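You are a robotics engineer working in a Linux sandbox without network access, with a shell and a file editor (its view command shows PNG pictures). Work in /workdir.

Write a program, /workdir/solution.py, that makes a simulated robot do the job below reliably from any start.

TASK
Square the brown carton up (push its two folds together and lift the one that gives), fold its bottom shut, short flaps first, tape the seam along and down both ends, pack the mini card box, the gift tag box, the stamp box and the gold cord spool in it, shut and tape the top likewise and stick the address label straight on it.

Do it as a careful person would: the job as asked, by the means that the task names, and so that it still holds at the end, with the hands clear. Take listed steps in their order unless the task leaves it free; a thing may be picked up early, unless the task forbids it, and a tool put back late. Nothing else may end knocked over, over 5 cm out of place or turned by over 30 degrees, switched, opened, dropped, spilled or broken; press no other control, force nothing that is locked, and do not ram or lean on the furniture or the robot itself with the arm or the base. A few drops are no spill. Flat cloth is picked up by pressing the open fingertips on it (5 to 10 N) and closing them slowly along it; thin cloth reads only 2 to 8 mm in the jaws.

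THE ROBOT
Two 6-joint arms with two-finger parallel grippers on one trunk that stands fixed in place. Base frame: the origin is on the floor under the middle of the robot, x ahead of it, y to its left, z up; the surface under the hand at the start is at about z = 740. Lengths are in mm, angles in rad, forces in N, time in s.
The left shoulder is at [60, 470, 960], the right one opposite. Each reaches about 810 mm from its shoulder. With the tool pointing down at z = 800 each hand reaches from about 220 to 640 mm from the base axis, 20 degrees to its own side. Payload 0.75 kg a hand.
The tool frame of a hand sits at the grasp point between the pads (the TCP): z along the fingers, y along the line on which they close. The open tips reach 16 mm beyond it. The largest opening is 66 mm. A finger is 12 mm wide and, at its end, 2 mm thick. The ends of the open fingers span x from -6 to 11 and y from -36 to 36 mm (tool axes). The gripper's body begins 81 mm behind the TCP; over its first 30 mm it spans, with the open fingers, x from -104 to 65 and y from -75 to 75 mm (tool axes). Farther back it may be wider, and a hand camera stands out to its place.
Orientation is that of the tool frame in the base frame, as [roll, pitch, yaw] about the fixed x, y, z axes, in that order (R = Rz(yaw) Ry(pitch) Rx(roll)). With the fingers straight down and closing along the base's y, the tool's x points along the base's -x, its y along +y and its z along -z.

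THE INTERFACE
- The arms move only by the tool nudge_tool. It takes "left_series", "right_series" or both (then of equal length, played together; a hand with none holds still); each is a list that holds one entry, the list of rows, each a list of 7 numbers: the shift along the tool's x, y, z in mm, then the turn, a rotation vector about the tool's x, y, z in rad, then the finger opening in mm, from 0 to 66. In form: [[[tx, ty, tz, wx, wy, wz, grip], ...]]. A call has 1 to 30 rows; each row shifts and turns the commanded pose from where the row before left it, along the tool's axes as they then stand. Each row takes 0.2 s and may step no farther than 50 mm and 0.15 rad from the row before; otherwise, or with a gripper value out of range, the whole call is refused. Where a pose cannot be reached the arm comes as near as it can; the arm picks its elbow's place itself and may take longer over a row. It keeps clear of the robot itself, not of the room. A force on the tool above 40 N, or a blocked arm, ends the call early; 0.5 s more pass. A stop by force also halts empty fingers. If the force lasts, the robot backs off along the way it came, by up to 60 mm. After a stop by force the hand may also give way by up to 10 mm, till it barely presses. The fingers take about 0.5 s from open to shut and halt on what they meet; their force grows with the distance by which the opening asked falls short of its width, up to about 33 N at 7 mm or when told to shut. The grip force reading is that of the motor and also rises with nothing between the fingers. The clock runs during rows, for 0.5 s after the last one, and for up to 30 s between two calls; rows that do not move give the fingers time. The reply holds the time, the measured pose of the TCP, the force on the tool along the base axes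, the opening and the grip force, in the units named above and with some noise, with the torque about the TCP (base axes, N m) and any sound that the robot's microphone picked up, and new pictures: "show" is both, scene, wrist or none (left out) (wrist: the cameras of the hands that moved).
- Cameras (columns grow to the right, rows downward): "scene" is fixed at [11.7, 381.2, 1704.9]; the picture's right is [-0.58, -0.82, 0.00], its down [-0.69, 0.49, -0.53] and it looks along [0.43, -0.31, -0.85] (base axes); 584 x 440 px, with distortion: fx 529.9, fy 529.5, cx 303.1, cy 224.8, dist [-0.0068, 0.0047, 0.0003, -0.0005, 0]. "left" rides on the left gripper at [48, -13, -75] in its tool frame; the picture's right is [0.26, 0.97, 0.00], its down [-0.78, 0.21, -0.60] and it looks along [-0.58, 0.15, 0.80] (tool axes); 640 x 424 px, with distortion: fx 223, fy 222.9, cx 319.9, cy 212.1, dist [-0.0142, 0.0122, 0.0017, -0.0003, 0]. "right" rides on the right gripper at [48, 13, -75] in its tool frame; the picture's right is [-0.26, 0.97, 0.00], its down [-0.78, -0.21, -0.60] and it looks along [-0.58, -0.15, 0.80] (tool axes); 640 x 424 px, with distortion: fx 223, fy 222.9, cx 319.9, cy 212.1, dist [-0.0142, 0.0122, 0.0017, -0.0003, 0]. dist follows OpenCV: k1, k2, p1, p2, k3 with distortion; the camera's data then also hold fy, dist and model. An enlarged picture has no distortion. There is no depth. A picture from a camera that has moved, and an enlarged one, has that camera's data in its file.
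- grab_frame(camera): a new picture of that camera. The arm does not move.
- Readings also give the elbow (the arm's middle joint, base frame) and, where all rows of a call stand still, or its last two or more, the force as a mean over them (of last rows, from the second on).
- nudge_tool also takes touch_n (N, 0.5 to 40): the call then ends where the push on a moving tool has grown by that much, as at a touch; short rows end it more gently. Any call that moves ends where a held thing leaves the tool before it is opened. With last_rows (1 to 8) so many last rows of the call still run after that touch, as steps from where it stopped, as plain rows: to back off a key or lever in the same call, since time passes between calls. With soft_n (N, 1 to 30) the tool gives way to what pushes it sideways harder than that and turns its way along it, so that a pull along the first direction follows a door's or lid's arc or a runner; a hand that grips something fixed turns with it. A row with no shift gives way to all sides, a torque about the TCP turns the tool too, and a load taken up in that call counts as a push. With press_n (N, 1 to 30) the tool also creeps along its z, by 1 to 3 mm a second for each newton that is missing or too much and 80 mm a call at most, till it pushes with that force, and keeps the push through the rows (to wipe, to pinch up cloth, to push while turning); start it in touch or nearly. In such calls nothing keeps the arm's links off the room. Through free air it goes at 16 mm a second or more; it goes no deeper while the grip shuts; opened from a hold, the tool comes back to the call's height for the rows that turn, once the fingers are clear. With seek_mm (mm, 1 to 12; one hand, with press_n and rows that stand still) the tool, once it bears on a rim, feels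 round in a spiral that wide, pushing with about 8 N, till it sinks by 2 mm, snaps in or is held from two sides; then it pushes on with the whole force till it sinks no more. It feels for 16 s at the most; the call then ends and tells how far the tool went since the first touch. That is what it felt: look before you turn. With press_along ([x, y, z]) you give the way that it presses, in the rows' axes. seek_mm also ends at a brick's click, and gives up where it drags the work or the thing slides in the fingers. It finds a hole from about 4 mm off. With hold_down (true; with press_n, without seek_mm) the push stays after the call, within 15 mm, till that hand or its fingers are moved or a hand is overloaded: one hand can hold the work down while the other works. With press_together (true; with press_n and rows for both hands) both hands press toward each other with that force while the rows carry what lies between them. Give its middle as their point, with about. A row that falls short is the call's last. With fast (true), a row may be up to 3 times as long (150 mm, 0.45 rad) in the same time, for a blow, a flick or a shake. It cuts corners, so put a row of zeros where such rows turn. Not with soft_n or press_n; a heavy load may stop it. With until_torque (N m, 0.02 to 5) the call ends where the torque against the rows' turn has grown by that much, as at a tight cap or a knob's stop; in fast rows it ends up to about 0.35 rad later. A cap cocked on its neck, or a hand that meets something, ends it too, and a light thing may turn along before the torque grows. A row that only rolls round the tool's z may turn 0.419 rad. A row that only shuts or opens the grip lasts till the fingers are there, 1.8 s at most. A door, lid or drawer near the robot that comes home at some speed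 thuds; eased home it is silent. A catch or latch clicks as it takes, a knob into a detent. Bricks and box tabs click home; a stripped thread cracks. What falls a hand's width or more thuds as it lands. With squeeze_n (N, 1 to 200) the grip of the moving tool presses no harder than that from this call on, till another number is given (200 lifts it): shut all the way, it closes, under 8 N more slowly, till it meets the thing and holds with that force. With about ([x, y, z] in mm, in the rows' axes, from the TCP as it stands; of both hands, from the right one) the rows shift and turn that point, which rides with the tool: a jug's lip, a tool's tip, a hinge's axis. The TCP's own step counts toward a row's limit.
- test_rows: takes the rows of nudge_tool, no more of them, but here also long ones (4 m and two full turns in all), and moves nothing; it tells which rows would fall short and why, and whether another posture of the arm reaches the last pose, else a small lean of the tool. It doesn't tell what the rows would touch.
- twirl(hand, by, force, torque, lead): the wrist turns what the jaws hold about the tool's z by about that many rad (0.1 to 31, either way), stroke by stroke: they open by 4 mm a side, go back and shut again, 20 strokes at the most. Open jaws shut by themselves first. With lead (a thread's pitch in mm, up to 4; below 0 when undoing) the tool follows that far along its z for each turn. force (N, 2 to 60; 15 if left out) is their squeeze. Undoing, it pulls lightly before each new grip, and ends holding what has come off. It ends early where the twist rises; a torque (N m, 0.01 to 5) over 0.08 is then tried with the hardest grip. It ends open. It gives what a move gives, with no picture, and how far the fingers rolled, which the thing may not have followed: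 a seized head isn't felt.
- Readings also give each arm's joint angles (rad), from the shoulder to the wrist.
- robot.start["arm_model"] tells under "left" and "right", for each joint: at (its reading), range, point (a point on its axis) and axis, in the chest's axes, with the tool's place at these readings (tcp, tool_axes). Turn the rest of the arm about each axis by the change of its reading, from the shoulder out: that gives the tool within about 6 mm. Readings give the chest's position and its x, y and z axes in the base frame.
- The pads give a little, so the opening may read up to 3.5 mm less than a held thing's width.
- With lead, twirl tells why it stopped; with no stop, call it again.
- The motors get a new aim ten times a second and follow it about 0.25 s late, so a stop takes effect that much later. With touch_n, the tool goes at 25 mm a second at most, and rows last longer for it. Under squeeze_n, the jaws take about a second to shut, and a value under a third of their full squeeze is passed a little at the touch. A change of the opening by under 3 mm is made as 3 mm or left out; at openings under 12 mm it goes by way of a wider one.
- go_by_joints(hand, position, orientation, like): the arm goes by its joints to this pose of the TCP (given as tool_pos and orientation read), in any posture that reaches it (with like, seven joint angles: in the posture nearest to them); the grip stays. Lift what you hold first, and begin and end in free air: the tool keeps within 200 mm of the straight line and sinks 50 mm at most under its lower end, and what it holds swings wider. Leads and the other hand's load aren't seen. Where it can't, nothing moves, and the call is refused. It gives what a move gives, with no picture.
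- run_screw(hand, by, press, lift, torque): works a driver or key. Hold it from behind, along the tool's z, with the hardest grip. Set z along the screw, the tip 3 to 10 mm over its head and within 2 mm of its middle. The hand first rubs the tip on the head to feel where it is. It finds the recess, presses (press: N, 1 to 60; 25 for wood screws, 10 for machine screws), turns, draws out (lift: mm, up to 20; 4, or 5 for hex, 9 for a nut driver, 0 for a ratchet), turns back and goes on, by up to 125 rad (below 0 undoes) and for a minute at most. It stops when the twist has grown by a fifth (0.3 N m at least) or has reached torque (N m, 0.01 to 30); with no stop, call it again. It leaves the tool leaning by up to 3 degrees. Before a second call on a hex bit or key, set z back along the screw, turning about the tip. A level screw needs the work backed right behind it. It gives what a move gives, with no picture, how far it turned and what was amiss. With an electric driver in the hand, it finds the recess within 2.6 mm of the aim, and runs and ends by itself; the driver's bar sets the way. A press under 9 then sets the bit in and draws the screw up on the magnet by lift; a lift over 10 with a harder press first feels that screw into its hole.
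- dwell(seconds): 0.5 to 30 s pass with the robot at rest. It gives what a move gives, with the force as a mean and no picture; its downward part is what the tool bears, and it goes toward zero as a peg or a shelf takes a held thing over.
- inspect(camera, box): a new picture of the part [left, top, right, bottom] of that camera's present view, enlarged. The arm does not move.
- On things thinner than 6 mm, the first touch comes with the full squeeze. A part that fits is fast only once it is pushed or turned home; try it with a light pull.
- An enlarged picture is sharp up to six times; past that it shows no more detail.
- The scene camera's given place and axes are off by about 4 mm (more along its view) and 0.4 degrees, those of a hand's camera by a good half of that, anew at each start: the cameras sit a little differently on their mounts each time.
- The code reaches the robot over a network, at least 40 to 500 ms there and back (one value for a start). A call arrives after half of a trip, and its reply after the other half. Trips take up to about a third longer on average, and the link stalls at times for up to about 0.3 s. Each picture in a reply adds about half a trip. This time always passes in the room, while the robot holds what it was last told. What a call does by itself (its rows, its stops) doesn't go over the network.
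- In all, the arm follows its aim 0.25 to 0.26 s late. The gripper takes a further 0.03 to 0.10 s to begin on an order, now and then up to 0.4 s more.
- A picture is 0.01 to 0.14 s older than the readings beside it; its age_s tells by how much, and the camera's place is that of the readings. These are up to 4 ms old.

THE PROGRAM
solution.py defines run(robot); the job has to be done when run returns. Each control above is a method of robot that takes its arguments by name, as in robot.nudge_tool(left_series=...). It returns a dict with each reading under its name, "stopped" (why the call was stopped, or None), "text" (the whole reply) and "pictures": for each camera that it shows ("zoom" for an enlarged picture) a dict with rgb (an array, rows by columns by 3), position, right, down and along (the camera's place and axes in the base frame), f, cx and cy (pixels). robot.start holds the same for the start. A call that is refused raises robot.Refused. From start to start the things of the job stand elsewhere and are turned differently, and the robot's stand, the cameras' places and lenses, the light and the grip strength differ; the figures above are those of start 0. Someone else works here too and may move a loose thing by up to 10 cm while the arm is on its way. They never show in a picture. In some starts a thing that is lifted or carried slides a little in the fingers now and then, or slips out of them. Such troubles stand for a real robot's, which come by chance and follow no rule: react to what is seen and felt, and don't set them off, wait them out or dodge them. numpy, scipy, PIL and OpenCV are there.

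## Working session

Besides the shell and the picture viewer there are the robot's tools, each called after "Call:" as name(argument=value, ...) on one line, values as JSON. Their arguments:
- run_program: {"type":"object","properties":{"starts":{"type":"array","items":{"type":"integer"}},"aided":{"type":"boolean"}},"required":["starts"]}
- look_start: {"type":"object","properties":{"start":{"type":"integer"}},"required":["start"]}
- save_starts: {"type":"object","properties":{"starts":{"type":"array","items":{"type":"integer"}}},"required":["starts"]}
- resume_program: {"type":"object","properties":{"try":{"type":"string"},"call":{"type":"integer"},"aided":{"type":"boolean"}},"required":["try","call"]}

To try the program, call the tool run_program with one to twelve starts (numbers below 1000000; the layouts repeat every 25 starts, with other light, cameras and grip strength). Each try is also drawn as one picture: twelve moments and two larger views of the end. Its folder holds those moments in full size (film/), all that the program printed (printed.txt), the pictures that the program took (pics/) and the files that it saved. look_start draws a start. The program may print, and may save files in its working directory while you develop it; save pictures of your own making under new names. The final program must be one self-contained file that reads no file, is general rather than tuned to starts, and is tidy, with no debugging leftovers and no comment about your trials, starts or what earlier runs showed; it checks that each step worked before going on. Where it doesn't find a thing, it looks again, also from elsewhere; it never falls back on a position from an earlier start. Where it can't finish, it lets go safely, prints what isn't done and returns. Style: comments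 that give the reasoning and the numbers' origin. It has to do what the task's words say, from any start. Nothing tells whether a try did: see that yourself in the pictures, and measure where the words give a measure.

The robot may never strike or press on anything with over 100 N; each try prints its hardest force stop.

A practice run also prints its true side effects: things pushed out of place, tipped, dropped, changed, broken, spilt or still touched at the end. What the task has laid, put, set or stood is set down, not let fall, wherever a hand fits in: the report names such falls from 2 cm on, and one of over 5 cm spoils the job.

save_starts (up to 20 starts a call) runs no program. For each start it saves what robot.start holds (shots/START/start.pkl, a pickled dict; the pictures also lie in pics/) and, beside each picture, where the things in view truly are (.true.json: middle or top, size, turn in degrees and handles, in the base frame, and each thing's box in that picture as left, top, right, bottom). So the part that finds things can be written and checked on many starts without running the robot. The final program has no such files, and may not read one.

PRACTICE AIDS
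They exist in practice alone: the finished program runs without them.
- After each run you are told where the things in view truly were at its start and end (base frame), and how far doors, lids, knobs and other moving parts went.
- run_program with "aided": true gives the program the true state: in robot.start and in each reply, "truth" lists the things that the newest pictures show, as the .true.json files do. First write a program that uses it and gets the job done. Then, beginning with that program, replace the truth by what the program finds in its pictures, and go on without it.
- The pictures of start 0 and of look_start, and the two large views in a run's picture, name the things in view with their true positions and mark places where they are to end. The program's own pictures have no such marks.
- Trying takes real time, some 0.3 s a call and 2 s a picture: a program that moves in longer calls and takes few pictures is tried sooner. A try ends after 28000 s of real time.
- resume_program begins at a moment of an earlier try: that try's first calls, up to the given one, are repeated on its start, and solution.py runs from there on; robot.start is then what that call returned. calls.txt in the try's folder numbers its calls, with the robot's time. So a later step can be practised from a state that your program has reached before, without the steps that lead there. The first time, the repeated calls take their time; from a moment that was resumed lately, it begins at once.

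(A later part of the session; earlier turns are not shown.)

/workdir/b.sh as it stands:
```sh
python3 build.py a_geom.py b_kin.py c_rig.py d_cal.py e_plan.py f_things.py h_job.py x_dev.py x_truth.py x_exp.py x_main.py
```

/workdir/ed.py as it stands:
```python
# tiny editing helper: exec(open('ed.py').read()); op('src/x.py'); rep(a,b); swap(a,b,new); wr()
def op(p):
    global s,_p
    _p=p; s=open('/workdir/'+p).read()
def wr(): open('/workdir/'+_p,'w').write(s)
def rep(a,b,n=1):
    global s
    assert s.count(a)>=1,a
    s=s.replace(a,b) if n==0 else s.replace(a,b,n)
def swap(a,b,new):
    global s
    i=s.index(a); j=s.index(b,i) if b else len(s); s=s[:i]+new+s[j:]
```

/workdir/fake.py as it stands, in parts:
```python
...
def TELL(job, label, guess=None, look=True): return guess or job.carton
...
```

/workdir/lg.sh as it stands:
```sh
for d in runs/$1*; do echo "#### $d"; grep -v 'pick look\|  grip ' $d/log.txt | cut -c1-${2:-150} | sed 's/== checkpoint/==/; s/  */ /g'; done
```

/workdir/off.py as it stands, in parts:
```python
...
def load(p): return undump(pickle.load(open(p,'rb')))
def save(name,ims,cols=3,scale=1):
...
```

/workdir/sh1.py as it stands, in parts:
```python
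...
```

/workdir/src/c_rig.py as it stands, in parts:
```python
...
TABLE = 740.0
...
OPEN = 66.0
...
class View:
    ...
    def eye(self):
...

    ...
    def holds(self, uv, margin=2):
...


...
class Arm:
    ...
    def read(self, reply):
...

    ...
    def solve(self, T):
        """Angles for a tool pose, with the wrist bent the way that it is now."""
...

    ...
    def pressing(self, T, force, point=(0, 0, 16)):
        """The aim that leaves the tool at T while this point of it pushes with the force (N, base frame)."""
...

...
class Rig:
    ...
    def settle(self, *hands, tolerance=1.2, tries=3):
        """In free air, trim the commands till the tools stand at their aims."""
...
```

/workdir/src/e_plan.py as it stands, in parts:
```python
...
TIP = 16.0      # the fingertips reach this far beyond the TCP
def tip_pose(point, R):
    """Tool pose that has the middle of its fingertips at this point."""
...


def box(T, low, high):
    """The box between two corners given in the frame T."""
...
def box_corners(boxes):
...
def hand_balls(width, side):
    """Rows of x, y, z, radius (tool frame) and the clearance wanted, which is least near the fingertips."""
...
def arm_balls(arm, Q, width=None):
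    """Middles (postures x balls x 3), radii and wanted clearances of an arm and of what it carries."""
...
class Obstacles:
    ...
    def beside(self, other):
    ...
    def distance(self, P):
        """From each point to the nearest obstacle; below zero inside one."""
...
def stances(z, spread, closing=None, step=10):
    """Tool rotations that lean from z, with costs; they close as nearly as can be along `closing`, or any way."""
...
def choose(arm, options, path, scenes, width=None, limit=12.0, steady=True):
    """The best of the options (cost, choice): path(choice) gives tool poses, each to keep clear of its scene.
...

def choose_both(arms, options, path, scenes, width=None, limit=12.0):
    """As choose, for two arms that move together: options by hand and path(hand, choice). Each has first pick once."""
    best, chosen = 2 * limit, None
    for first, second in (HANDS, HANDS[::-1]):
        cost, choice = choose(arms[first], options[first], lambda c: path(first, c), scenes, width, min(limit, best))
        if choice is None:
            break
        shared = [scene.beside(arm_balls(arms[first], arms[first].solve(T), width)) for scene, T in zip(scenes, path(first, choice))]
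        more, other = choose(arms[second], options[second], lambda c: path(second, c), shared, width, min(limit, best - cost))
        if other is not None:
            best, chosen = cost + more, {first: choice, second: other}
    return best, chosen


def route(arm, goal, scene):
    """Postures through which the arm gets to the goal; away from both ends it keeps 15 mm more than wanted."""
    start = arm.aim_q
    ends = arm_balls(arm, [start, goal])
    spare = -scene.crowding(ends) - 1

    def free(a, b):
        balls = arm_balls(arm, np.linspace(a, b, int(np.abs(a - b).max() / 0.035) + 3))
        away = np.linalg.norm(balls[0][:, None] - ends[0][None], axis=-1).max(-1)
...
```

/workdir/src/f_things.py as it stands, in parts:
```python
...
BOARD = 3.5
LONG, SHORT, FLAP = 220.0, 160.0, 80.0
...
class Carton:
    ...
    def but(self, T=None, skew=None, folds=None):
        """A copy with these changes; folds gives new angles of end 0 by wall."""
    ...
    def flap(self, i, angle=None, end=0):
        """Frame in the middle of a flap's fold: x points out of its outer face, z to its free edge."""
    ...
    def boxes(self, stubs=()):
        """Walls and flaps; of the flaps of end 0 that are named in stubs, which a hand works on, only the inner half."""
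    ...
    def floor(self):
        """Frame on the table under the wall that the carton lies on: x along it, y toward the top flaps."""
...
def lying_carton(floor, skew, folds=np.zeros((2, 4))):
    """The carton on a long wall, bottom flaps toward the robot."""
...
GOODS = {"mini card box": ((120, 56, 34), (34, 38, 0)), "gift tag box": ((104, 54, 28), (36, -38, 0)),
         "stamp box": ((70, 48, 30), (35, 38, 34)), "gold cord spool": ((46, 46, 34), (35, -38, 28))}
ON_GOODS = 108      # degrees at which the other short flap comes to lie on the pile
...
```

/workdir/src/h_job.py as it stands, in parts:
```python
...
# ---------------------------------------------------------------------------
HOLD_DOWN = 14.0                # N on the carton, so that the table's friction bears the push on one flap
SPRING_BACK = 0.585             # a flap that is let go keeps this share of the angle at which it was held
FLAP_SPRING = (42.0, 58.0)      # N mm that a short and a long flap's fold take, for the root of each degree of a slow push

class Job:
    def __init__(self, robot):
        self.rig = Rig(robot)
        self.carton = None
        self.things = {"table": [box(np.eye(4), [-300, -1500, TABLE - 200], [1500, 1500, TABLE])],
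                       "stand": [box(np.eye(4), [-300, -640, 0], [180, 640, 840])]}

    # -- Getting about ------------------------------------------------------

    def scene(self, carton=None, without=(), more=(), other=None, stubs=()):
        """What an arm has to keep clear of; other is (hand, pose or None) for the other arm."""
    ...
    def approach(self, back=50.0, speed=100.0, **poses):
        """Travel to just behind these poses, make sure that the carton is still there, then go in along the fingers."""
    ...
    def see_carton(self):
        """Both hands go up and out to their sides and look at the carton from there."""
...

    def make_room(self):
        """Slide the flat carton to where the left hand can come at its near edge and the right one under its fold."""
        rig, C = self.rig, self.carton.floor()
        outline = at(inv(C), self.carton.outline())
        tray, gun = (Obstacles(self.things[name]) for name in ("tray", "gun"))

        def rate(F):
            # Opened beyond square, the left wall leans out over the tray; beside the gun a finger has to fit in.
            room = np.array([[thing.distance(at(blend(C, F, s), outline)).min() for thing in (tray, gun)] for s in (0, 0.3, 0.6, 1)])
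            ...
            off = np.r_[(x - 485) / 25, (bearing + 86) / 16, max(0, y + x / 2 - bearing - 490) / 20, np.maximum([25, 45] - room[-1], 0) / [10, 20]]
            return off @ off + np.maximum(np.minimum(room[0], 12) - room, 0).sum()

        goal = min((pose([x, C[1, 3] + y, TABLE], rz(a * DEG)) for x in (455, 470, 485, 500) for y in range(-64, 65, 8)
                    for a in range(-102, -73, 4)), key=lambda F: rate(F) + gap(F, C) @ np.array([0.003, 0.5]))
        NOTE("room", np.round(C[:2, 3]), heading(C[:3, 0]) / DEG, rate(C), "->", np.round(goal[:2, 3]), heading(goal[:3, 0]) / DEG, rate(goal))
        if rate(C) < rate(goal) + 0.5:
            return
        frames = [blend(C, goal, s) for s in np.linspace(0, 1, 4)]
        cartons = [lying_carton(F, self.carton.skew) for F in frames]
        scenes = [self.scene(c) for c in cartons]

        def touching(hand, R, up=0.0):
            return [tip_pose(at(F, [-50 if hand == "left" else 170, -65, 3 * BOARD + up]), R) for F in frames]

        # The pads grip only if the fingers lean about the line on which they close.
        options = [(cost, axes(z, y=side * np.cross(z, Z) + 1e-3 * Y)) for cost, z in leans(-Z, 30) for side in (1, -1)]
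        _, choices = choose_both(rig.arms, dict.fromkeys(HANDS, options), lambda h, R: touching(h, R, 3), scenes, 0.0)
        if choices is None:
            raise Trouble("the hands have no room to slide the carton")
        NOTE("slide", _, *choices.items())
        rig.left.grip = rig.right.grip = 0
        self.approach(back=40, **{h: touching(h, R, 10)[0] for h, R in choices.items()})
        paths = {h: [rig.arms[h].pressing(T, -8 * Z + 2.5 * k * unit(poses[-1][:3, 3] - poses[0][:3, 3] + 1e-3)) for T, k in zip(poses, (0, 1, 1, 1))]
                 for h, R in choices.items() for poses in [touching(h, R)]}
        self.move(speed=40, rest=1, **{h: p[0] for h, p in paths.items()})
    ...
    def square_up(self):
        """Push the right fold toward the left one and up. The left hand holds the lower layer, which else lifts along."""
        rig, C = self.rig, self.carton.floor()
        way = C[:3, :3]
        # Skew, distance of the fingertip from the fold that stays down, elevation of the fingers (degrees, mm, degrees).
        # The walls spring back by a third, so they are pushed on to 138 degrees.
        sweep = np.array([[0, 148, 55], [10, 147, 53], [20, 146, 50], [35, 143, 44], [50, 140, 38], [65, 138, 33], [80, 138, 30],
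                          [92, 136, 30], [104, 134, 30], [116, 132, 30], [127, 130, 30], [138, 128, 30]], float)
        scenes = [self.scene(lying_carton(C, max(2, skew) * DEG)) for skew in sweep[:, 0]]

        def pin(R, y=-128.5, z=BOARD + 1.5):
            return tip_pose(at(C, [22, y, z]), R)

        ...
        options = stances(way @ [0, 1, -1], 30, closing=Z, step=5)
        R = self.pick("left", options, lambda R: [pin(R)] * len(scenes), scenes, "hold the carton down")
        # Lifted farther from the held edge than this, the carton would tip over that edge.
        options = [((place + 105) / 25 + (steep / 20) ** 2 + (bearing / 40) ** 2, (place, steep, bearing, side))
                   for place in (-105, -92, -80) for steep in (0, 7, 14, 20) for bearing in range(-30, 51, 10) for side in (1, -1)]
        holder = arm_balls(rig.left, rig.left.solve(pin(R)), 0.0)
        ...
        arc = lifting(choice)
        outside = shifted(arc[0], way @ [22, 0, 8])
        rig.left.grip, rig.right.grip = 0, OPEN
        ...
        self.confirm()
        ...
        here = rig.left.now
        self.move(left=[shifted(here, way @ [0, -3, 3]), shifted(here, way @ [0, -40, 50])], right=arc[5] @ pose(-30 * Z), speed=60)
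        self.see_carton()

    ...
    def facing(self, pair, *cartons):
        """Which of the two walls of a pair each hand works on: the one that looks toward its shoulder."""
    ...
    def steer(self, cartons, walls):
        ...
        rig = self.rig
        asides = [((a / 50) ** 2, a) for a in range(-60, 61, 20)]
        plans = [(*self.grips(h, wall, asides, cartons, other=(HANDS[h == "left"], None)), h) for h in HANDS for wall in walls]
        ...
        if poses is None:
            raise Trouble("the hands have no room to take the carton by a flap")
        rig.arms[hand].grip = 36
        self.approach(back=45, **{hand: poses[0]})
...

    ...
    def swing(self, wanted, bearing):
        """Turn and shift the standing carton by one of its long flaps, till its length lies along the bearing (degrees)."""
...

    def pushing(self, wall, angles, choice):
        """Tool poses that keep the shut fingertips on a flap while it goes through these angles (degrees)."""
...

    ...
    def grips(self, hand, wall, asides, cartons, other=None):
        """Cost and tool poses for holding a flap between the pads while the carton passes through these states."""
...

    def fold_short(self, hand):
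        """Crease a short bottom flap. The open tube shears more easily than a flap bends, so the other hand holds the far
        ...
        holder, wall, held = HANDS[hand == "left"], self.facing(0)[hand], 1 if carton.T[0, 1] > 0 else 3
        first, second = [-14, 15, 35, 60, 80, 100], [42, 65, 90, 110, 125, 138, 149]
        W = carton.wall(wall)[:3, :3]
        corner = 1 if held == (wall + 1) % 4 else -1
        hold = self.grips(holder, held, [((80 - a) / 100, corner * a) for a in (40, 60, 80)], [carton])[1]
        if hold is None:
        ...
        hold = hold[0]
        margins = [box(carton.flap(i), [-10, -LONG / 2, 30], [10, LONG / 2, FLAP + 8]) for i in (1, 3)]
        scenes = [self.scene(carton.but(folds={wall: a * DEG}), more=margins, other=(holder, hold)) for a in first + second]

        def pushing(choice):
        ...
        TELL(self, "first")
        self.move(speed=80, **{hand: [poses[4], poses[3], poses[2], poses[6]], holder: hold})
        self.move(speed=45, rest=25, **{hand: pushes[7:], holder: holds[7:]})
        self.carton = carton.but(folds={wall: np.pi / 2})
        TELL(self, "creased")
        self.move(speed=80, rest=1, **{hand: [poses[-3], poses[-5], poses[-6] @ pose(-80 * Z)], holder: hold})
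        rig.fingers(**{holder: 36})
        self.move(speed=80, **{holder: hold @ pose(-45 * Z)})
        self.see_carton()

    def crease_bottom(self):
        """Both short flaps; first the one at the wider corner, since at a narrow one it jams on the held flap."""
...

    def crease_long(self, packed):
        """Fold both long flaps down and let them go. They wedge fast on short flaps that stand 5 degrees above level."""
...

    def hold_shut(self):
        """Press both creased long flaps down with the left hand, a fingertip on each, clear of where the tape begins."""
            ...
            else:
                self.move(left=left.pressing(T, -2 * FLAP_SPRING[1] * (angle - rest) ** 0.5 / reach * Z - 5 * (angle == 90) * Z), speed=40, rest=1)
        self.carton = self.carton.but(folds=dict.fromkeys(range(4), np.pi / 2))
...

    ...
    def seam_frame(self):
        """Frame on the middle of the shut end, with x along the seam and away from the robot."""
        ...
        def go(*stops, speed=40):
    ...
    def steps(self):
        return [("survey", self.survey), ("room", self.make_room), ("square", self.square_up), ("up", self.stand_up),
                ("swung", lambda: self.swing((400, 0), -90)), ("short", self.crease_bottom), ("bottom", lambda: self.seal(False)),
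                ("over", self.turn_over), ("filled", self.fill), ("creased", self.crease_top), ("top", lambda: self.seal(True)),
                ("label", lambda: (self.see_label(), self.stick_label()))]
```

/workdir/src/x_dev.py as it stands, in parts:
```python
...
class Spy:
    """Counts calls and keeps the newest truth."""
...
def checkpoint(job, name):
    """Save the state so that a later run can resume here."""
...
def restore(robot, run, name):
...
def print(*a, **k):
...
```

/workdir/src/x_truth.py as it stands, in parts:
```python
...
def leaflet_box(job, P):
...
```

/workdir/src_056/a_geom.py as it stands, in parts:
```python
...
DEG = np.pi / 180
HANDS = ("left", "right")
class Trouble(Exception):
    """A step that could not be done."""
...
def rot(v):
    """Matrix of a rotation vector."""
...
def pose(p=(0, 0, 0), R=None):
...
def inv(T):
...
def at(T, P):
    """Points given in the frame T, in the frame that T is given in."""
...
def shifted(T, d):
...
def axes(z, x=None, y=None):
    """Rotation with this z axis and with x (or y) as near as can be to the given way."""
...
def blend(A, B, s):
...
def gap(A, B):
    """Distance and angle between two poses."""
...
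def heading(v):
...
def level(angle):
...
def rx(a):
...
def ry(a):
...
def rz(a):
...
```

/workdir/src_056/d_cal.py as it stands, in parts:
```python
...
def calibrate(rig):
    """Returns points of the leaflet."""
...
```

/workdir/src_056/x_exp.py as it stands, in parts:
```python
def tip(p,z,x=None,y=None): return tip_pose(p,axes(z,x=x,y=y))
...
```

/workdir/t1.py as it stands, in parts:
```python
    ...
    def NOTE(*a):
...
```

```bash
cd /workdir && ls runs/060_start0/pics | grep png | tail -14; sed -n 145,160p runs/060_start0/calls.txt; python3 -c "
from off import *
d=load('runs/060_start0/see_150.pkl'); ims=[v.rgb for v in d['views']]
ims+= [cv2.imread('runs/060_start0/film/10_261s.png')[:,:,::-1]]
import glob
f=sorted(glob.glob('runs/060_start0/pics/*scene.png')); print(f[-5:])
ims+=[cv2.imread(f[-3])[:,:,::-1]]
ims=[cv2.resize(i,(640,int(640*i.shape[0]/i.shape[1]))) for i in ims]
save('a',ims,2)"
```

```text
163_zoom.png
172_zoom.png
173_zoom.png
174_zoom.png
176_zoom.png
177_zoom.png
182_scene.png
185_zoom.png
186_zoom.png
187_zoom.png
189_zoom.png
190_zoom.png
192_left.png
193_zoom.png
145 260.6 s inspect
146 260.7 s inspect
147 260.8 s inspect
148 263.8 s nudge_tool
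149 263.8 s inspect
150 263.9 s inspect
151 265.6 s nudge_tool
152 272.2 s nudge_tool
153 274.6 s nudge_tool
154 274.7 s grab_frame
155 277.1 s nudge_tool
156 279.5 s nudge_tool
157 279.5 s inspect
158 279.6 s inspect
159 279.7 s inspect
160 282.5 s nudge_tool
['runs/060_start0/pics/125_scene.png', 'runs/060_start0/pics/130_scene.png', 'runs/060_start0/pics/147_scene.png', 'runs/060_start0/pics/152_scene.png', 'runs/060_start0/pics/182_scene.png']
```

View /workdir/v/a.png

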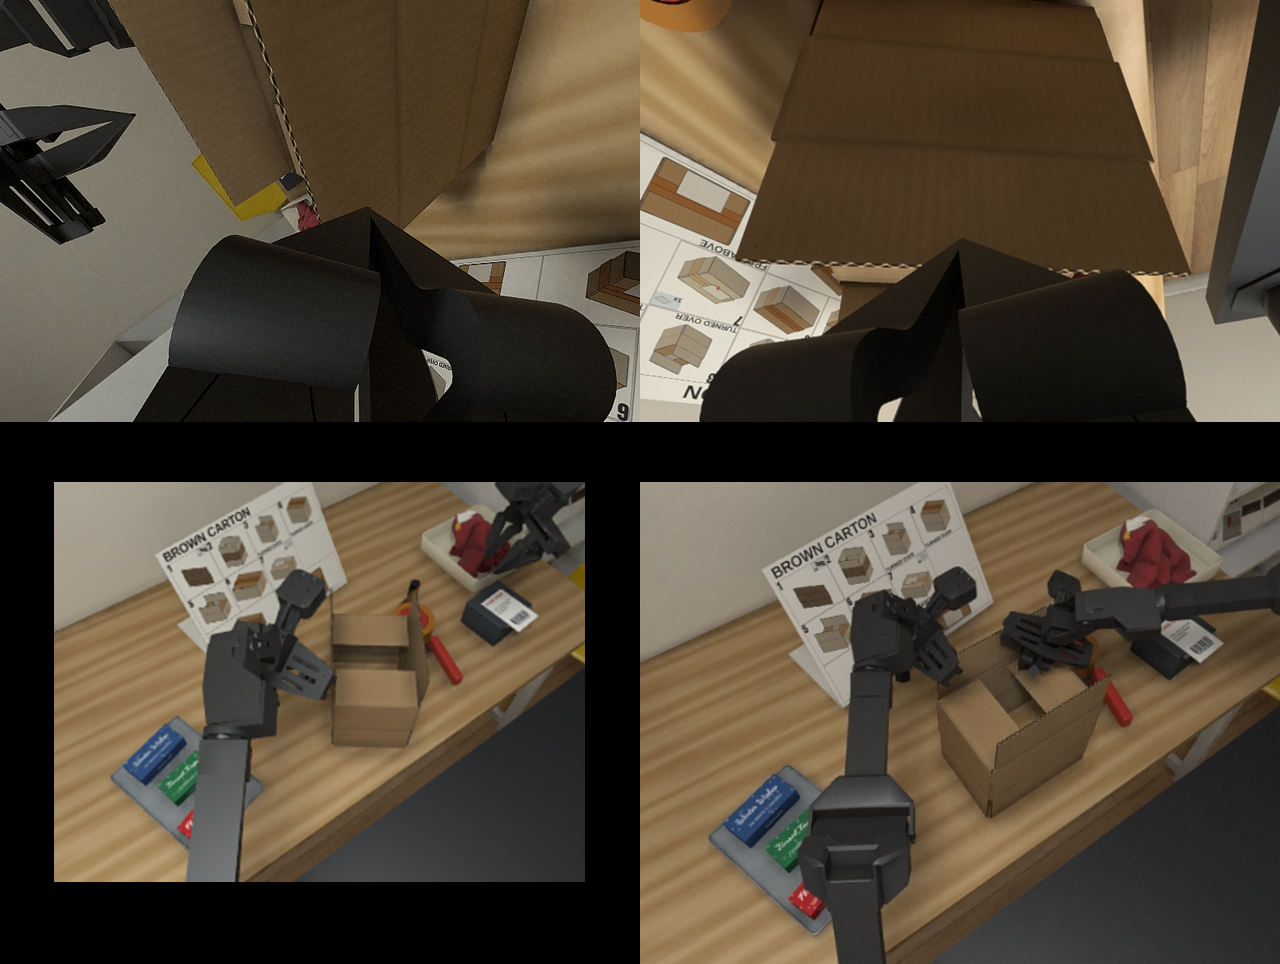

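```bash
cd /workdir && python3 sh1.py a 2 1.1 060_start0:182_scene:150,50,450,330 060_start0:187_zoom
```

```text
(no output)
```

View /workdir/v/a.png

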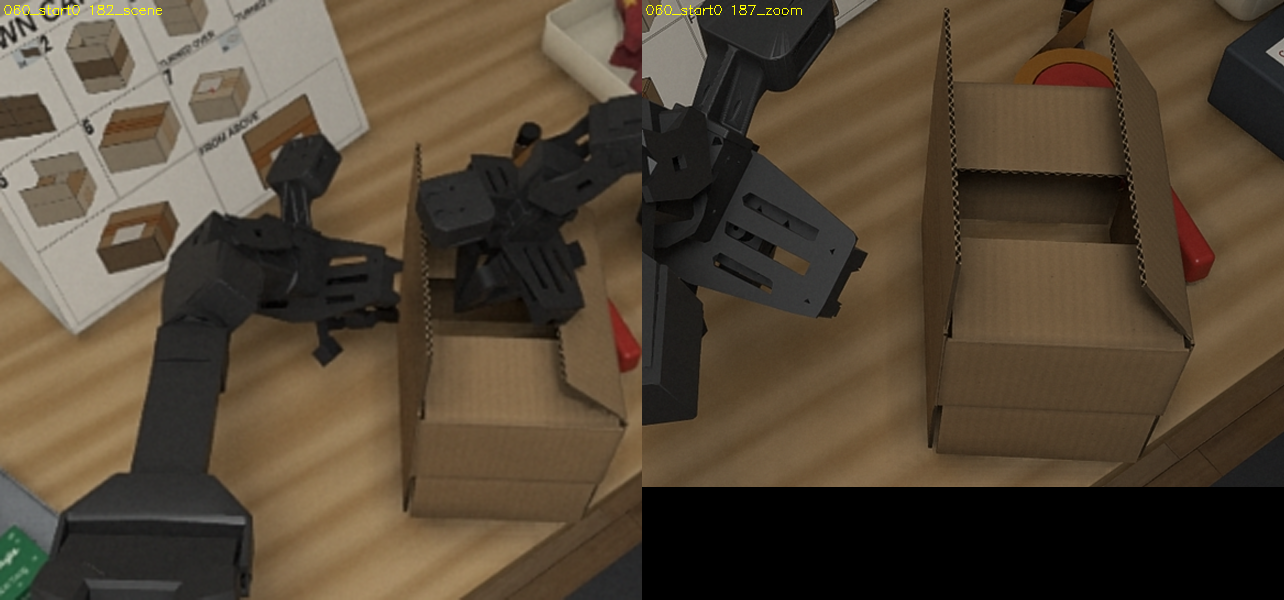

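```bash
cd /workdir && cat > src/x_main.py <<'E'
RESUME = ('060_start0', 'short')
STOP = None
def run(robot):
    job = restore(robot, *RESUME); job.rig.heard = ''
    job.swing((420, -10), -35); checkpoint(job, 'sw')
    mv = Job.move
    def move(self, **how):
        if how.get('rest') == 20:
            for k in range(len(how['left'])):
                mv(self, speed=45, rest=2, left=how['left'][k], right=how['right'][k]); c = TELL(self, 'k%d' % k)
                for h, w in self.facing(1).items():
                    a = self.rig.arms[h]; print('     ', h, np.round(at(inv(c.flap(w)), at(a.now, TIP * Z))), a.force)
        else: mv(self, **how)
    Job.move = move
    job.crease_long(False)
E
sh b.sh
```

```text
(no output)
```

Call:
resume_program(try="060_start0", call=134, aided=true)

```text
start 0: the program ran to its end; ended at 282 s after 35 calls; force stops 0; side effects: none; picture: runs/061_start0/film.png
truly, at the start (base frame, mm): brown carton middle [409.0, 135.0, 742.0], turned -105.0 degrees; mini card box middle [572.0, 436.0, 761.0], turned -72.0 degrees; brown carton inside top [365.0, 146.0, 823.0], turned -105.0 degrees; gift tag box middle [487.0, 406.0, 758.0], turned -77.0 degrees; stamp box middle [389.0, 427.0, 759.0], turned -70.0 degrees; gold cord spool middle [416.0, 336.0, 761.0], turned 106.0 degrees; address label middle [396.0, -424.0, 815.0], turned -85.0 degrees; brown carton back bottom flap middle [280.0, 3.0, 751.0], turned to 0.0 degrees (shut 90.0, open 0.0); brown carton back wall middle [368.0, -20.0, 751.0], turned to 178.0 degrees (shut 90.0, open 0.0); brown carton front bottom flap middle [320.0, 158.0, 742.0], turned to 0.0 degrees (shut 90.0, open 0.0); brown carton back top flap middle [457.0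, -43.0, 751.0], turned to 0.0 degrees (shut 90.0, open 0.0); brown carton left bottom flap middle [331.0, 186.0, 748.0], turned to 0.0 degrees (shut 90.0, open 0.0); goods tray middle [486.0, 411.0, 745.0], turned -74.0 degrees; brown carton left wall middle [416.0, 164.0, 748.0], turned to 2.0 degrees (shut 90.0, open 0.0); brown carton front top flap middle [497.0, 112.0, 742.0], turned to 0.0 degrees (shut 90.0, open 0.0); brown carton left top flap middle [501.0, 142.0, 748.0], turned to 0.0 degrees (shut 90.0, open 0.0)
truly, at the end (base frame, mm): brown carton middle [329.0, -130.0, 871.0], turned -35.0 degrees; mini card box middle [572.0, 436.0, 761.0], turned -72.0 degrees; brown carton inside top [376.0, -63.0, 916.0], turned -35.0 degrees; gift tag box middle [487.0, 406.0, 758.0], turned -77.0 degrees; stamp box middle [389.0, 427.0, 759.0], turned -70.0 degrees; gold cord spool middle [416.0, 336.0, 761.0], turned 106.0 degrees; address label middle [396.0, -424.0, 815.0], turned -85.0 degrees; brown carton front bottom flap middle [342.0, -112.0, 956.0], turned to 33.0 degrees (shut 90.0, open 0.0); brown carton right bottom flap middle [438.0, -104.0, 918.0], turned to 90.3 degrees (shut 90.0, open 0.0); brown carton back bottom flap middle [428.0, 0.0, 963.0], turned to 0.9 degrees (shut 90.0, open 0.0); brown carton left bottom flap middle [319.0, -25.0, 919.0], turned to 89.3 degrees (shut 90.0, open 0.0); brown carton right wall middle [470.0, -129.0, 871.0], turned to 87.6 degrees (shut 90.0, open 0.0); brown carton back wall middle [428.0, 1.0, 871.0], turned to 92.4 degrees (shut 90.0, open 0.0); brown carton left wall middle [287.0, 0.0, 871.0], turned to 87.6 degrees (shut 90.0, open 0.0); brown carton front top flap middle [329.0, -129.0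, 780.0], turned to 1.2 degrees (shut 90.0, open 0.0); brown carton right top flap middle [470.0, -129.0, 784.0], turned to -0.0 degrees (shut 90.0, open 0.0)
truly, parts that move: brown carton back bottom flap turns from 90 (shut) to 0 (open) degrees: 0 at the start, -1.1 to 14 on the way, 0.9 at the end; brown carton back wall turns from 90 (shut) to 0 (open) degrees: 178 at the start, 45 to 178 on the way, 92.4 at the end; brown carton front bottom flap turns from 90 (shut) to 0 (open) degrees: 0 at the start, -2.3 to 56.6 on the way, 33 at the end; brown carton back top flap turns from 90 (shut) to 0 (open) degrees: 0 at the start, -1.1 to 0.8 on the way, 0.3 at the end; brown carton left bottom flap turns from 90 (shut) to 0 (open) degrees: 0 at the start, -2.5 to 149.3 on the way, 89.3 at the end; brown carton left wall turns from 90 (shut) to 0 (open) degrees: 2 at the start, 2 to 135 on the way, 87.6 at the end; brown carton front top flap turns from 90 (shut) to 0 (open) degrees: 0 at the start, 0 to 3.4 on the way, 1.2 at the end; brown carton left top flap turns from 90 (shut) to 0 (open) degrees: 0 at the start, 0 to 0 on the way, 0 at the end
```

```bash
cd /workdir && sh lg.sh 061 200
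```

```text
#### runs/061_start0
 swing [420 -10]
carton [147] K[421 -13 871] hd -35 up[-0 -0 57] skew 88 F0[90,-1,89,-1] F1[?,?,0,1] off 6
== sw at call 147, t=260.5
 bend 0.77 (left,(z[-0.18 -0.71 -0.68] y[ 0.71 0.38 -0.59],0,64,-0.00)) (right,(z[ 0.22 0.42 -0.88] y[-0.95 0.3 -0.1 ],0,64,0.00))
k0 [153] K[423 -10 871] hd -35 up[0 0 57] skew 88 F0[90,5,89,7] F1[?,1,?,1] |l d[8 8 -2] w0 |r d[1 -2 0] w0
 left [-4. 1. 62.] [ 9. -2.4 0.1]
 right [ 6. 3. 64.] [ -7.2 -11.1 -3.1]
k1 [155] K[423 -9 871] hd -36 up[0 0 57] skew 88 F0[90,14,89,22] F1[?,1,?,1] |l d[22 20 0] w0 |r d[0 -2 1] w0
 left [-4. -1. 59.] [6.3 3.7 1.8]
 right [ 5. 3. 62.] [ -8. -11.9 -0.7]
k2 [157] K[408 -31 871] hd -35 up[0 0 57] skew 88 F0[90,11,89,57] F1[?,-1,?,3] |l d[22 18 4] w0 |r d[2 -2 3] w0
 left [-3. -1. 44.] [3.9 4.4 4.7]
 right [ 1. 3. 79.] [ -7.6 -11. 0.2]
k3 [159] K[377 -67 871] hd -35 up[0 0 57] skew 88 F0[90,1,89,33] F1[0,-1,?,?] |l d[-2 -3 3] w0 |r d[1 0 1] w0
 left [-3. 2. 18.] [ 0.1 -0.3 4. ]
 right [-94. 6. 83.] [-6.8 -7.3 -1.5]
k4 [161] K[378 -66 871] hd -35 up[0 0 57] skew 88 F0[90,1,89,37] F1[0,0,?,?] |l d[-1 -2 4] w0 |r d[1 1 3] w0
 left [-2. 1. -1.] [ 0.8 -0.2 2.7]
 right [-100. 5. 76.] [1.7 0.9 4.9]
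k5 [163] K[377 -67 871] hd -35 up[0 0 57] skew 88 F0[90,1,89,45] F1[0,0,?,?] |l d[0 0 3] w0 |r d[1 1 7] w0
 left [ 8. -1. -16.] [-1.2 0. 3.7]
 right [-98. 5. 83.] [-0.3 -1.5 5.4]
held [164] K[377 -67 871] hd -35 up[0 0 57] skew 88 F0[90,1,89,45] F1[0,0,?,?] |l d[0 0 3] w0 |r d[1 1 7] w0
carton [169] K[379 -65 871] hd -35 up[ 0 -0 57] skew 88 F0[90,1,89,33] F1[0,?,?,1] off 90
```

```bash
cd /workdir
cat > /tmp/e.py <<'E'
exec(open('/workdir/ed.py').read())
op('src/e_plan.py')
swap('def choose_both(', 'def route(', '''def choose_both(arms, tasks, scenes, width=None, limit=12.0):
    """As choose, for two arms that move together; tasks has options and path by hand. Each has first pick once."""
    best, chosen = 2 * limit, None
    for first, second in (HANDS, HANDS[::-1]):
        cost, choice = choose(arms[first], *tasks[first], scenes, width, min(limit, best))
        if choice is None:
            break
        shared = [scene.beside(arm_balls(arms[first], arms[first].solve(T), width)) for scene, T in zip(scenes, tasks[first][1](choice))]
        more, other = choose(arms[second], *tasks[second], shared, width, min(limit, best - cost))
        if other is not None:
            best, chosen = cost + more, {first: choice, second: other}
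    return best, chosen


''')
wr()
op('src/h_job.py')
swap('HOLD_DOWN = ', 'class Job', '''HOLD_DOWN = 20.0                # N on the carton, so that the push on one flap (5 to 6 N, 195 mm up) neither slides nor tips it
SPRING_BACK = 0.585             # a flap that is let go keeps this share of the angle at which it was held
# Opening the carton: skew, distance of the fingertip from the fold that stays down, and elevation of the fingers
# (degrees, mm, degrees). The walls spring back by a third, so they are pushed on to 138 degrees.
SWEEP = np.array([[0, 148, 55], [10, 147, 53], [20, 146, 50], [35, 143, 44], [50, 140, 38], [65, 138, 33], [80, 138, 30],
                  [92, 136, 30], [104, 134, 30], [116, 132, 30], [127, 130, 30], [138, 128, 30]], float)


def flap_torque(wall, degrees):
    """N mm that a flap's fold takes when it is slowly bent by this much from its rest."""
    return (42.0, 58.0)[wall % 2] * np.sign(degrees) * min(abs(degrees), 100) ** 0.5


def pinning(C, R, y=-128.5, z=BOARD + 1.5):
    """The shut fingertips on the near edge of the flat carton, whose floor frame is C."""
    return tip_pose(at(C, [22, y, z]), R)


def lifting(C, choice, pressed=False):
    """Tool poses that take the lower finger of the open hand under the right fold, and on through the sweep."""
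    place, steep, bearing, side = choice
    poses = []
    for skew, r, elevation in SWEEP:
        elevation = (elevation + steep * max(0, 1 - skew / 50)) * DEG
        z = C[:3, :3] @ (np.cos(elevation) * level(np.pi - bearing * DEG) - np.sin(elevation) * Z)
        r = r if pressed else max(r, 166 - skew / 8)
        point = [LONG / 2, place, -1 if pressed else 3] + ry(-skew * DEG) @ [r, 0, -BOARD * np.sin(skew * DEG)]
        poses.append(tip_pose(at(C, point), axes(z, y=side * Z)) @ pose([0, side * OPEN / 2, 0]))
    return poses


''')
swap('    def make_room(self):', '        frames = [blend(C, goal', '''    def plan_square(self, C):
        """Cost, rotation of the left hand and choice for the right one, for opening the carton at this place."""
        rig = self.rig
        scenes = [self.scene(lying_carton(C, max(2, skew) * DEG)) for skew in SWEEP[:, 0]]
        cost, R = choose(rig.left, stances(C[:3, :3] @ [0, 1, -1], 30, closing=Z, step=5), lambda R: [pinning(C, R)] * len(scenes), scenes, 0.0)
        if R is None:
            return np.inf, None, None
        # Lifted farther from the held edge than this, the carton would tip over that edge.
        options = [((place + 105) / 25 + (steep / 20) ** 2 + (bearing / 40) ** 2, (place, steep, bearing, side))
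                   for place in (-105, -92, -80) for steep in (0, 7, 14, 20) for bearing in range(-30, 51, 10) for side in (1, -1)]
        holder = arm_balls(rig.left, rig.left.solve(pinning(C, R)), 0.0)
        more, choice = choose(rig.right, options, lambda c: lifting(C, c), [scene.beside(holder) for scene in scenes], OPEN)
        return cost + more, R, choice

    def make_room(self):
        """Slide the flat carton to where the left hand can come at its near edge and the right one under its fold."""
        rig, C = self.rig, self.carton.floor()
        outline, hand = at(inv(C), self.carton.outline()), hand_balls(OPEN, -1)
        fingers = at(lifting(np.eye(4), (-105, 7, 0, 1))[0], hand[:, :3])
        tray, gun = (Obstacles(self.things[name]) for name in ("tray", "gun"))
        opened = Obstacles(lying_carton(np.eye(4), SWEEP[-1, 0] * DEG).boxes())
        goods = box_corners([b for name in GOODS for b in self.things[name]])

        def rate(F):
            # Opened beyond square, the left wall leans out over the goods; beside the gun a finger has to fit in.
            room = np.array([[thing.distance(at(blend(C, F, s), outline)).min() for thing in (tray, gun)] for s in (0, 0.3, 0.6, 1)])
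            spare = np.r_[room[-1], opened.distance(at(inv(F), goods)).min(), (gun.distance(at(F, fingers)) - hand[:, 3]).min()]
            x, y, bearing = F[0, 3], F[1, 3], heading(F[:3, 0]) / DEG
            off = np.r_[(x - 485) / 35, (bearing + 86) / 25, max(0, y + x / 2 - bearing - 490) / 25, np.maximum([20, 25, 15, 20] - spare, 0) / 9]
            return off @ off + np.maximum(np.minimum(room[0], 12) - room, 0).sum() + (F is not C) * (0.7 + gap(F, C) @ np.array([0.003, 0.5]))

        places = [C] + [pose([x, C[1, 3] + y, TABLE], rz(a * DEG)) for x in range(440, 516, 15) for y in range(-64, 65, 8) for a in range(-102, -73, 4)]
        best, goal = np.inf, C
        for rough, F in sorted(((rate(F), F) for F in places), key=lambda pair: pair[0])[:40]:
            cost = rough + self.plan_square(F)[0] if rough + 0.8 < best else np.inf
            if cost < best:
                best, goal = cost, F
        NOTE("room", np.round(C[:2, 3]), heading(C[:3, 0]) / DEG, rate(C), "->", np.round(goal[:2, 3]), heading(goal[:3, 0]) / DEG, rate(goal), best)
        if goal is C:
            return
''')
rep('choose_both(rig.arms, dict.fromkeys(HANDS, options), lambda h, R: touching(h, R, 3), scenes, 0.0)', 'choose_both(rig.arms, {h: (options, lambda R, h=h: touching(h, R, 3)) for h in HANDS}, scenes, 0.0)')
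swap('        # Skew, distance of the fingertip from the fold that stays down, elevation of the fingers (degrees, mm', '        outside = shifted(arc[0]', '''        cost, R, choice = self.plan_square(C)
        if choice is None:
            raise Trouble("the hands have no room to open the carton")
        NOTE("square", cost, R, choice)
        arc = lifting(C, choice, pressed=True)
''')
rep('pin(R, ', 'pinning(C, R, ', 0)
rep('left=[shifted(here, way @ [0, -3, 3]), shifted(here, way @ [0, -40, 50])], right=arc[5] @ pose(-30 * Z), speed=60)', 'left=[shifted(here, way @ d) for d in ([0, -2, 4], [0, -28, 6], [0, -45, 50])], right=arc[5] @ pose(-30 * Z), speed=60)')
swap('        asides = [((a / 50) ** 2, a) for a in range(-60, 61, 20)]', '        rig.arms[hand].grip = 36', '''        plans = [(*self.plan({h: self.pinch(wall, (0, 20, -20, 40, -40, 60, -60), cartons)}, cartons, [wall]), h) for h in HANDS for wall in walls]
        _, paths, hand = min(plans, key=lambda plan: plan[0])
        if paths is None:
            raise Trouble("the hands have no room to take the carton by a flap")
        poses = paths[hand]
''')
swap('    def pushing(self, wall, angles, choice):', '    def fold_short(self, hand):', '''    def pinch(self, wall, asides, cartons):
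        """Options and path for holding a flap between the pads while the carton passes through these states."""
        def path(choice):
            aside, slant, side = choice
            return [c.flap(wall) @ pose([0, aside, FLAP - 10], axes(rx(slant * DEG) @ -Z, y=side * X)) for c in cartons]

        return [(((aside - asides[0]) / 50) ** 2 + (slant / 45) ** 2, (aside, slant, side))
                for aside in asides for slant in range(-50, 51, 10) for side in (1, -1)], path

    def push(self, wall, asides, cartons):
        """Options and path for keeping the shut fingertips on a flap while it goes through these states."""
        angles = np.array([c.folds[0, wall] for c in cartons]) / DEG
        inward, W = np.sign(angles[-1] - angles[0]), cartons[0].wall(wall)[:3, :3]

        def path(choice):
            R, rise, aside = choice
            return [tip_pose(at(c.flap(wall), [inward * (BOARD / 2 + 2 + 8 * (a == angles[0])), aside, PUSH_REACH]),
                             rot(-W[:, 1] * rise * DEG * (a - angles[0]) / (angles[-1] - angles[0])) @ R) for c, a in zip(cartons, angles)]

        # A finger's sides spread by 21 degrees, so it must lean more than that from the flap to touch with its tip.
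        lean = -15 if inward < 0 else 38 - angles[0] / (2 if angles[0] < 0 else 3)
        return [(cost + abs(rise) / 100 + k / 3, (R, rise, aside)) for cost, R in stances(W @ [-np.tan(lean * DEG), -asides[0] / 80, -1], 30, step=15)
                for rise in ((0, -20) if inward < 0 else (0, 20, 35)) for k, aside in enumerate(asides)], path

    def plan(self, tasks, cartons, walls):
        """Cost and tool poses for the tasks (options and path) of one or both hands on the flaps of these walls."""
        arms, scenes = self.rig.arms, [self.scene(c, stubs=walls) for c in cartons[:1] + cartons]
        whole = {h: (options, lambda choice, path=path: [path(choice)[0] @ pose(-45 * Z)] + path(choice)) for h, (options, path) in tasks.items()}
        if len(tasks) == 2:
            cost, choices = choose_both(arms, whole, scenes, 15.0)
        else:
            (hand, task), = whole.items()
            other = arms[HANDS[hand == "left"]]
            cost, choice = choose(arms[hand], *task, [scene.beside(arm_balls(other, other.q)) for scene in scenes], 15.0)
            choices = choice and {hand: choice}
        NOTE("plan", walls, cost, *(choices or {}).items())
        return cost, choices and {h: tasks[h][1](choice) for h, choice in choices.items()}

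    def bend(self, *alternatives, bearing=()):
        """Bend flaps by the best of the alternatives, and return the hands' paths. An alternative has, for one or both
        hands, the method (pinch or push), the wall, the angles (degrees) and the places along the flap.

        The fingertips slide freely, and of two flaps that are pushed against each other the first to yield would take
        all the way. So one hand pinches its flap, or is named in `bearing` and holds the carton down through its flap.
        """
        rig, carton, plans = self.rig, self.carton, []
        for moves in alternatives:
            walls = [wall for _, wall, _, _ in moves.values()]
            cartons = [carton.but(folds=dict(zip(walls, step))) for step in np.transpose([angles for _, _, angles, _ in moves.values()]) * DEG]
            tasks = {h: method(wall, asides, cartons) for h, (method, wall, _, asides) in moves.items()}
            plans.append((*self.plan(tasks, cartons, walls), moves, cartons))
        _, paths, moves, cartons = min(plans, key=lambda plan: plan[0])
        if paths is None:
            raise Trouble("the hands have no room to fold the flaps")
        forces, pinching = {}, [h for h in moves if moves[h][0] == self.pinch]
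        for h, (_, wall, angles, _) in moves.items():
            sizes = [0 if a == angles[0] else HOLD_DOWN if h in bearing and a == angles[-1] else
                     flap_torque(wall, a - carton.folds[0, wall] / DEG) / PUSH_REACH for a in angles]
            forces[h] = np.array([-size * c.flap(wall)[:3, 0] for size, c in zip(sizes, cartons)])
            rig.arms[h].grip = 36 if h in pinching else 0
        self.approach(back=45, **{h: p[0] for h, p in paths.items()})
        for h in pinching:
            forces[h] = -forces[HANDS[h == "left"]] * [1, 1, 0]
            rig.settle(h, tries=1)
            rig.fingers(squeeze=30, rows=6, **{h: 0})
        self.move(speed=45, rest=20, **{h: [rig.arms[h].pressing(*pair) for pair in zip(p, forces[h])][1:] for h, p in paths.items()})
        self.carton = cartons[-1]
        TELL(self, "held")
        return paths

    def let_go(self, paths, walls):
        """Let bent flaps spring back, which they do by about four tenths."""
        self.move(speed=70, **{h: [p[-3], shifted(p[-3] @ pose(-25 * Z), 45 * Z)] for h, p in paths.items()})
        self.carton = self.carton.but(folds={wall: SPRING_BACK * self.carton.folds[0, wall] for wall in walls})
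        self.see_carton()

    def flare(self):
        """Bend the long flaps outward, out of the hand's way: the near one between the pads, the far one from inside."""
        near = 3 if self.carton.T[0, 1] > 0 else 1
        rest = self.carton.folds[0] / DEG
        pulled, pushed = np.linspace(rest[near], -48, 5), np.r_[rest[4 - near] + 10, np.linspace(rest[4 - near], -48, 5)[1:]]
        paths = self.bend(*({a: (self.pinch, near, pulled, [0, 20, -20]), b: (self.push, 4 - near, pushed, [0, 20, -20])} for a, b in (HANDS, HANDS[::-1])))
        self.move(speed=70, **{h: p[-3] for h, p in paths.items()})
        self.rig.fingers(**dict.fromkeys(HANDS, 20))
        self.let_go(paths, (1, 3))

''')
rep('def flap_torque(', 'def flap_torque(')
rep('# Opening the carton: skew', 'PUSH_REACH = 62.0               # mm from a flap\'s fold to the fingertips that push it\n# Opening the carton: skew')
rep('    def fold_short(self, hand):', '    def fold_short(self, hand, deep):')
swap('        hold = self.grips(holder, held', '        margins = [box(', '''        _, hold = self.plan({holder: self.pinch(held, [corner * a for a in (70, 55, 40)], [carton])}, [carton], [held])
        if hold is None:
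            raise Trouble("the %s hand has no room to hold the carton" % holder)
        hold = hold[holder][0]
''')
rep('first, second = [-14, 15, 35, 60, 80, 100], [42, 65, 90, 110, 125, 138, 149]', 'first, second = [-14, 15, 35, 60, 80, 100], [42, 65, 90, 110, 125, 138, 149] if deep else [42]')
swap('        self.move(speed=80, **{hand: [poses[4], poses[3], poses[2], poses[6]]', '        rig.fingers(**{holder: 36})', '''        self.move(speed=80, **{hand: [poses[4], poses[3], poses[2], poses[6]], holder: hold})
        if deep:
            self.move(speed=45, rest=25, **{hand: pushes[7:], holder: holds[7:]})
            TELL(self, "creased")
            self.move(speed=80, **{hand: [poses[-3], poses[-5], poses[-6]], holder: hold})
        self.carton = carton.but(folds={wall: SPRING_BACK * max(first + second) * DEG})
        self.move(speed=80, rest=1, **{hand: rig.arms[hand].aim @ pose(-80 * Z)})
''')
swap('    def crease_bottom(self):', '    def hold_shut(self):', '''    def crease_short(self, packed):
        """Both short flaps; first the one at the wider corner, since at a narrow one it jams on the held flap."""
        held = self.carton.wall(1 if self.carton.T[0, 1] > 0 else 3)[:3, 0]
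        for hand in sorted(HANDS, key=lambda h: -self.carton.wall(self.facing(0)[h])[:3, 0] @ held):
            self.fold_short(hand, deep=hand == "right" or not packed)

    def crease_long(self, packed):
        """Fold both long flaps down and let them go. They wedge fast on short flaps that stand 5 degrees above level."""
        rig, walls, S = self.rig, self.facing(1), self.seam_frame()

        def folding(hand, wait=0):
            first = self.carton.folds[0, walls[hand]] / DEG - 8
            return self.push, walls[hand], [first] * (1 + wait) + [a for a in (-12, 8, 25, 45, 65, 80, 91) if a > first + 10], [0, -20, 20]

        closing = folding("right", wait=2 * packed)
        count = len(closing[2])
        if packed:
            # The flap over the pile could not be creased, so the left hand holds it till the first long flap lies on it.
            wall = 0 if self.carton.wall(0)[:3, 0] @ S[:3, 0] < 0 else 2
            first = self.carton.folds[0, wall] / DEG - 8
            sense = np.sign(self.carton.wall(wall)[:3, 1] @ S[:3, 1])
            holding = self.push, wall, [first, (first + ON_GOODS) / 2] + [ON_GOODS] * (count - 2), [30 * sense, 38 * sense]
        else:
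            holding = self.pinch, walls["left"], [self.carton.folds[0, walls["left"]] / DEG] * count, [0, -20, 20]
        paths = self.bend({"left": holding, "right": closing}, bearing=HANDS)
        if packed:
            self.carton = self.carton.but(folds={wall: np.pi / 2})
        else:
            rig.fingers(left=24)
        self.move(left=[rig.left.now @ pose(-15 * Z), rig.left.now @ pose(-110 * Z)], speed=80)
        self.let_go(paths | self.bend({"left": folding("left")}), (1, 3))

''')
rep('-2 * FLAP_SPRING[1] * (angle - rest) ** 0.5 / reach * Z', '-2 * flap_torque(1, angle - rest) / reach * Z')
rep('("short", self.crease_bottom)', '("short", lambda: self.crease_short(False))')
rep('("creased", self.crease_top)', '("creased", lambda: self.crease_short(True))')
wr()
E
python3 /tmp/e.py; cat > src/x_main.py <<'E'
RESUME = None
STOP = None
def run(robot):
    if RESUME: job = restore(robot, *RESUME[:2]); job.rig.heard = ''
    else:
        job = Job(Spy(robot)); leaflet_box(job, calibrate(job.rig)); checkpoint(job, 'cal')
    steps = job.steps(); names = ['cal'] + [n for n, _ in steps]
    try:
        for name, step in steps[names.index(RESUME[-1]) if RESUME else 0:]:
            step(); checkpoint(job, name)
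            if name == STOP: break
    except Trouble as e: print('TROUBLE', e)
E
sh b.sh; cat t1.py; time python3 t1.py 4 2>&1 | grep -v 'pick look' | cut -c1-190
```

```text
exec(open('/workdir/fake.py').read())
_N=NOTE
quiet='q' in sys.argv
if quiet:
    WHY=_no
    def NOTE(*a):
        c=[v for v in a if isinstance(v,float)]
        if a[0] in('pick','bend','pack','label','slide') and c and c[0]>3.2: print('  ',*[v for v in a if isinstance(v,str)],'%.1f'%c[0])
for n in [int(a) for a in sys.argv[1:] if a.isdigit()]:
    job=fakejob(n)
    if job is None: continue
    t=_time.time(); print('=====',n)
    for name,step in job.steps():
        t1=_time.time()
        try: step()
        except Trouble as e: print('  TROUBLE in',name,e); break
        except (KeyError,AttributeError) as e: print('  missing',name,repr(e)); break
        if not quiet: print('--',name,'%.1f'%(_time.time()-t1),np.round(job.carton.T[:3,3]))
    print('   t %.1f rows %d pics %d'%(_time.time()-t,job.rig.rows,job.rig.pics))
===== 4
-- survey 0.0 [375.  78. 746.]
   room [364. 157.] -82.00 12.13 -> [485. 141.] -102.00 1.65 2.44
   slide 0.49 (right,z[ 0.03  0.17 -0.98] y[-0.98  0.21  0.  ]) (left,z[ 0.  0. -1.] y[0. 1. 0.])
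-- room 1.3 [468.  63. 746.]
   square 0.73 z[ 0.69 -0.15 -0.71] y[-0.69  0.15 -0.71] (-105,0,-10,1)
   floor -6.00 0.00
   down [  22. -122.  -11.]
-- square 0.3 [485. 141. 824.]
   plan [1] 1.70 (left,(20,-10,1))
   plan [1] 12.00
  !! jump left [-54.  -1. 129. 104.  32. -37.] [-53.  -2. 123.  85.  29. -17.]
-- up 1.3 [435. 141. 870.]
   swing [400   0]
   plan [1] 1.08 (left,(0,-40,-1))
   plan [3] 0.54 (left,(-20,10,1))
   plan [1] 12.00
   plan [3] 1.32 (right,(20,-40,1))
-- swung 0.4 [400.   0. 870.]
   plan [1] 0.53 (right,(-70,30,-1))
   pick fold a short flap left 2.70 (25,45,42,52)
   plan [1] 0.53 (left,(70,-30,1))
   pick fold a short flap right 2.70 (25,135,42,52)
-- short 1.3 [400.   0. 870.]
   swing [420  30]
   plan [1] 1.28 (left,(0,-40,1))
   plan [3] 0.55 (left,(0,20,-1))
   plan [1] 12.00
   plan [3] 0.67 (right,(0,-10,1))
   plan [np.int64(1), np.int64(3)] 0.45 (left,(0,-10,1)) (right,(z[ 0.38  0.55 -0.74] y[-0.87 -0.06 -0.49],0,0))
   plan [np.int64(1)] 0.41 (left,(z[-0.15 -0.5  -0.85] y[ 0.16  0.84 -0.52],0,0))
   pick take up the tape gun right 2.67 (-10,2,45,-15)
   pick take up the tape gun right 2.59 (-10,2,45,-15)
   pick hold the carton left 0.23 z[-0.25 -0.56 -0.79] y[-0.13  0.83 -0.54]
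   heard 
   heard 
-- bottom 0.9 [420.  30. 870.]
   pick take hold of the carton left 1.39 (35,42,0,1)
   pick take hold of the carton right 0.58 (35,42,0,1)
  !! jump left [-63.   4. 108.  33.  29.  65.] [-59.   3. 108.  16.  26.  84.]
   plan [1] 2.80 (left,(20,-30,1))
   plan [1] 2.82 (right,(-20,30,-1))
  !! jump left [-60.  21. 102. 102.  24. -41.] [-58.  20.  99.  84.  20. -25.]
-- over 1.7 [435.   0. 792.]
   swing [395  50]
   plan [1] 1.23 (left,(20,-40,-1))
   plan [3] 0.23 (left,(0,10,-1))
   plan [1] 1.16 (right,(-20,40,1))
   plan [3] 0.21 (right,(0,-10,1))
   plan [3, 1] 12.26 (right,(z[ 0.39  0.47 -0.79] y[-0.89 -0.04 -0.46],0,0)) (left,(-20,0,-1))
   plan [3, 1] 1.34 (right,(0,-10,1)) (left,(z[ 0.17 -0.24 -0.96] y[-0.94  0.26 -0.23],0,20))
   pack mini card box 1.11 (180,-14,0,14)
   pack gift tag box 1.87 (180,0,8,14)
       #6 short 3 ball[-15 -46 -50] at[332 62 840] strain 0.0[-50 51 63 -5 80 43]
   pack stamp box 1.00 (180,0,8,14)
   pack gold cord spool 1.24 (30,0,8,14)
       #2 short -82 ball[ 5 33 7] at[396 88 964] strain 0.5[-50 43 42 -6 111 40]
       #6 short 1 ball[ -98 9 -132] at[403 -33 928] strain 0.0[-50 49 62 -5 85 43]
-- filled 2.1 [395.  50. 792.]
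   plan [1] 1.16 (left,(70,-40,1))
   pick fold a short flap right 1.43 (25,180,50,58)
   plan [1] 2.96 (right,(-70,50,-1))
   pick fold a short flap left 1.25 (20,0,50,58)
-- creased 0.7 [395.  50. 792.]
   swing [420   0]
   plan [1] 2.23 (left,(0,-50,1))
   plan [3] 12.00
   plan [1] 12.00
   plan [3] 0.60 (right,(0,0,1))
   plan [2, np.int64(3)] 1.09 (left,(z[ 0.15 -0.23 -0.96] y[ 0.23 -0.94  0.26],0,-30.00)) (right,(z[ 0.23  0.76 -0.61] y[-0.87  0.44  0.22],0,0))
   plan [np.int64(1)] 0.44 (left,(z[-0.25 -0.68 -0.69] y[ 0.9  -0.43  0.09],0,0))
   pick take up the tape gun right 2.67 (-10,2,45,-15)
   pick take up the tape gun right 2.59 (-10,2,45,-15)
   pick hold the carton left 0.25 z[-0.27 -0.69 -0.67] y[-0.58  0.68 -0.46]
   heard 
   heard 
-- top 2.2 [420.   0. 792.]
   label 4.82 (46,30,60,1)
       #8 short 1 ball[-13 -15 -34] at[322 -41 856] strain 0.0[ 71 35 113 -126 54 -90]
   pick press the label left 1.20 z[ 0.07 -0.49 -0.87] y[ 0.98  0.21 -0.04]
-- label 1.5 [420.   0. 792.]
   t 13.7 rows 4335 pics 162
real	0m14.293s
user	0m13.846s
sys	0m0.547s
```

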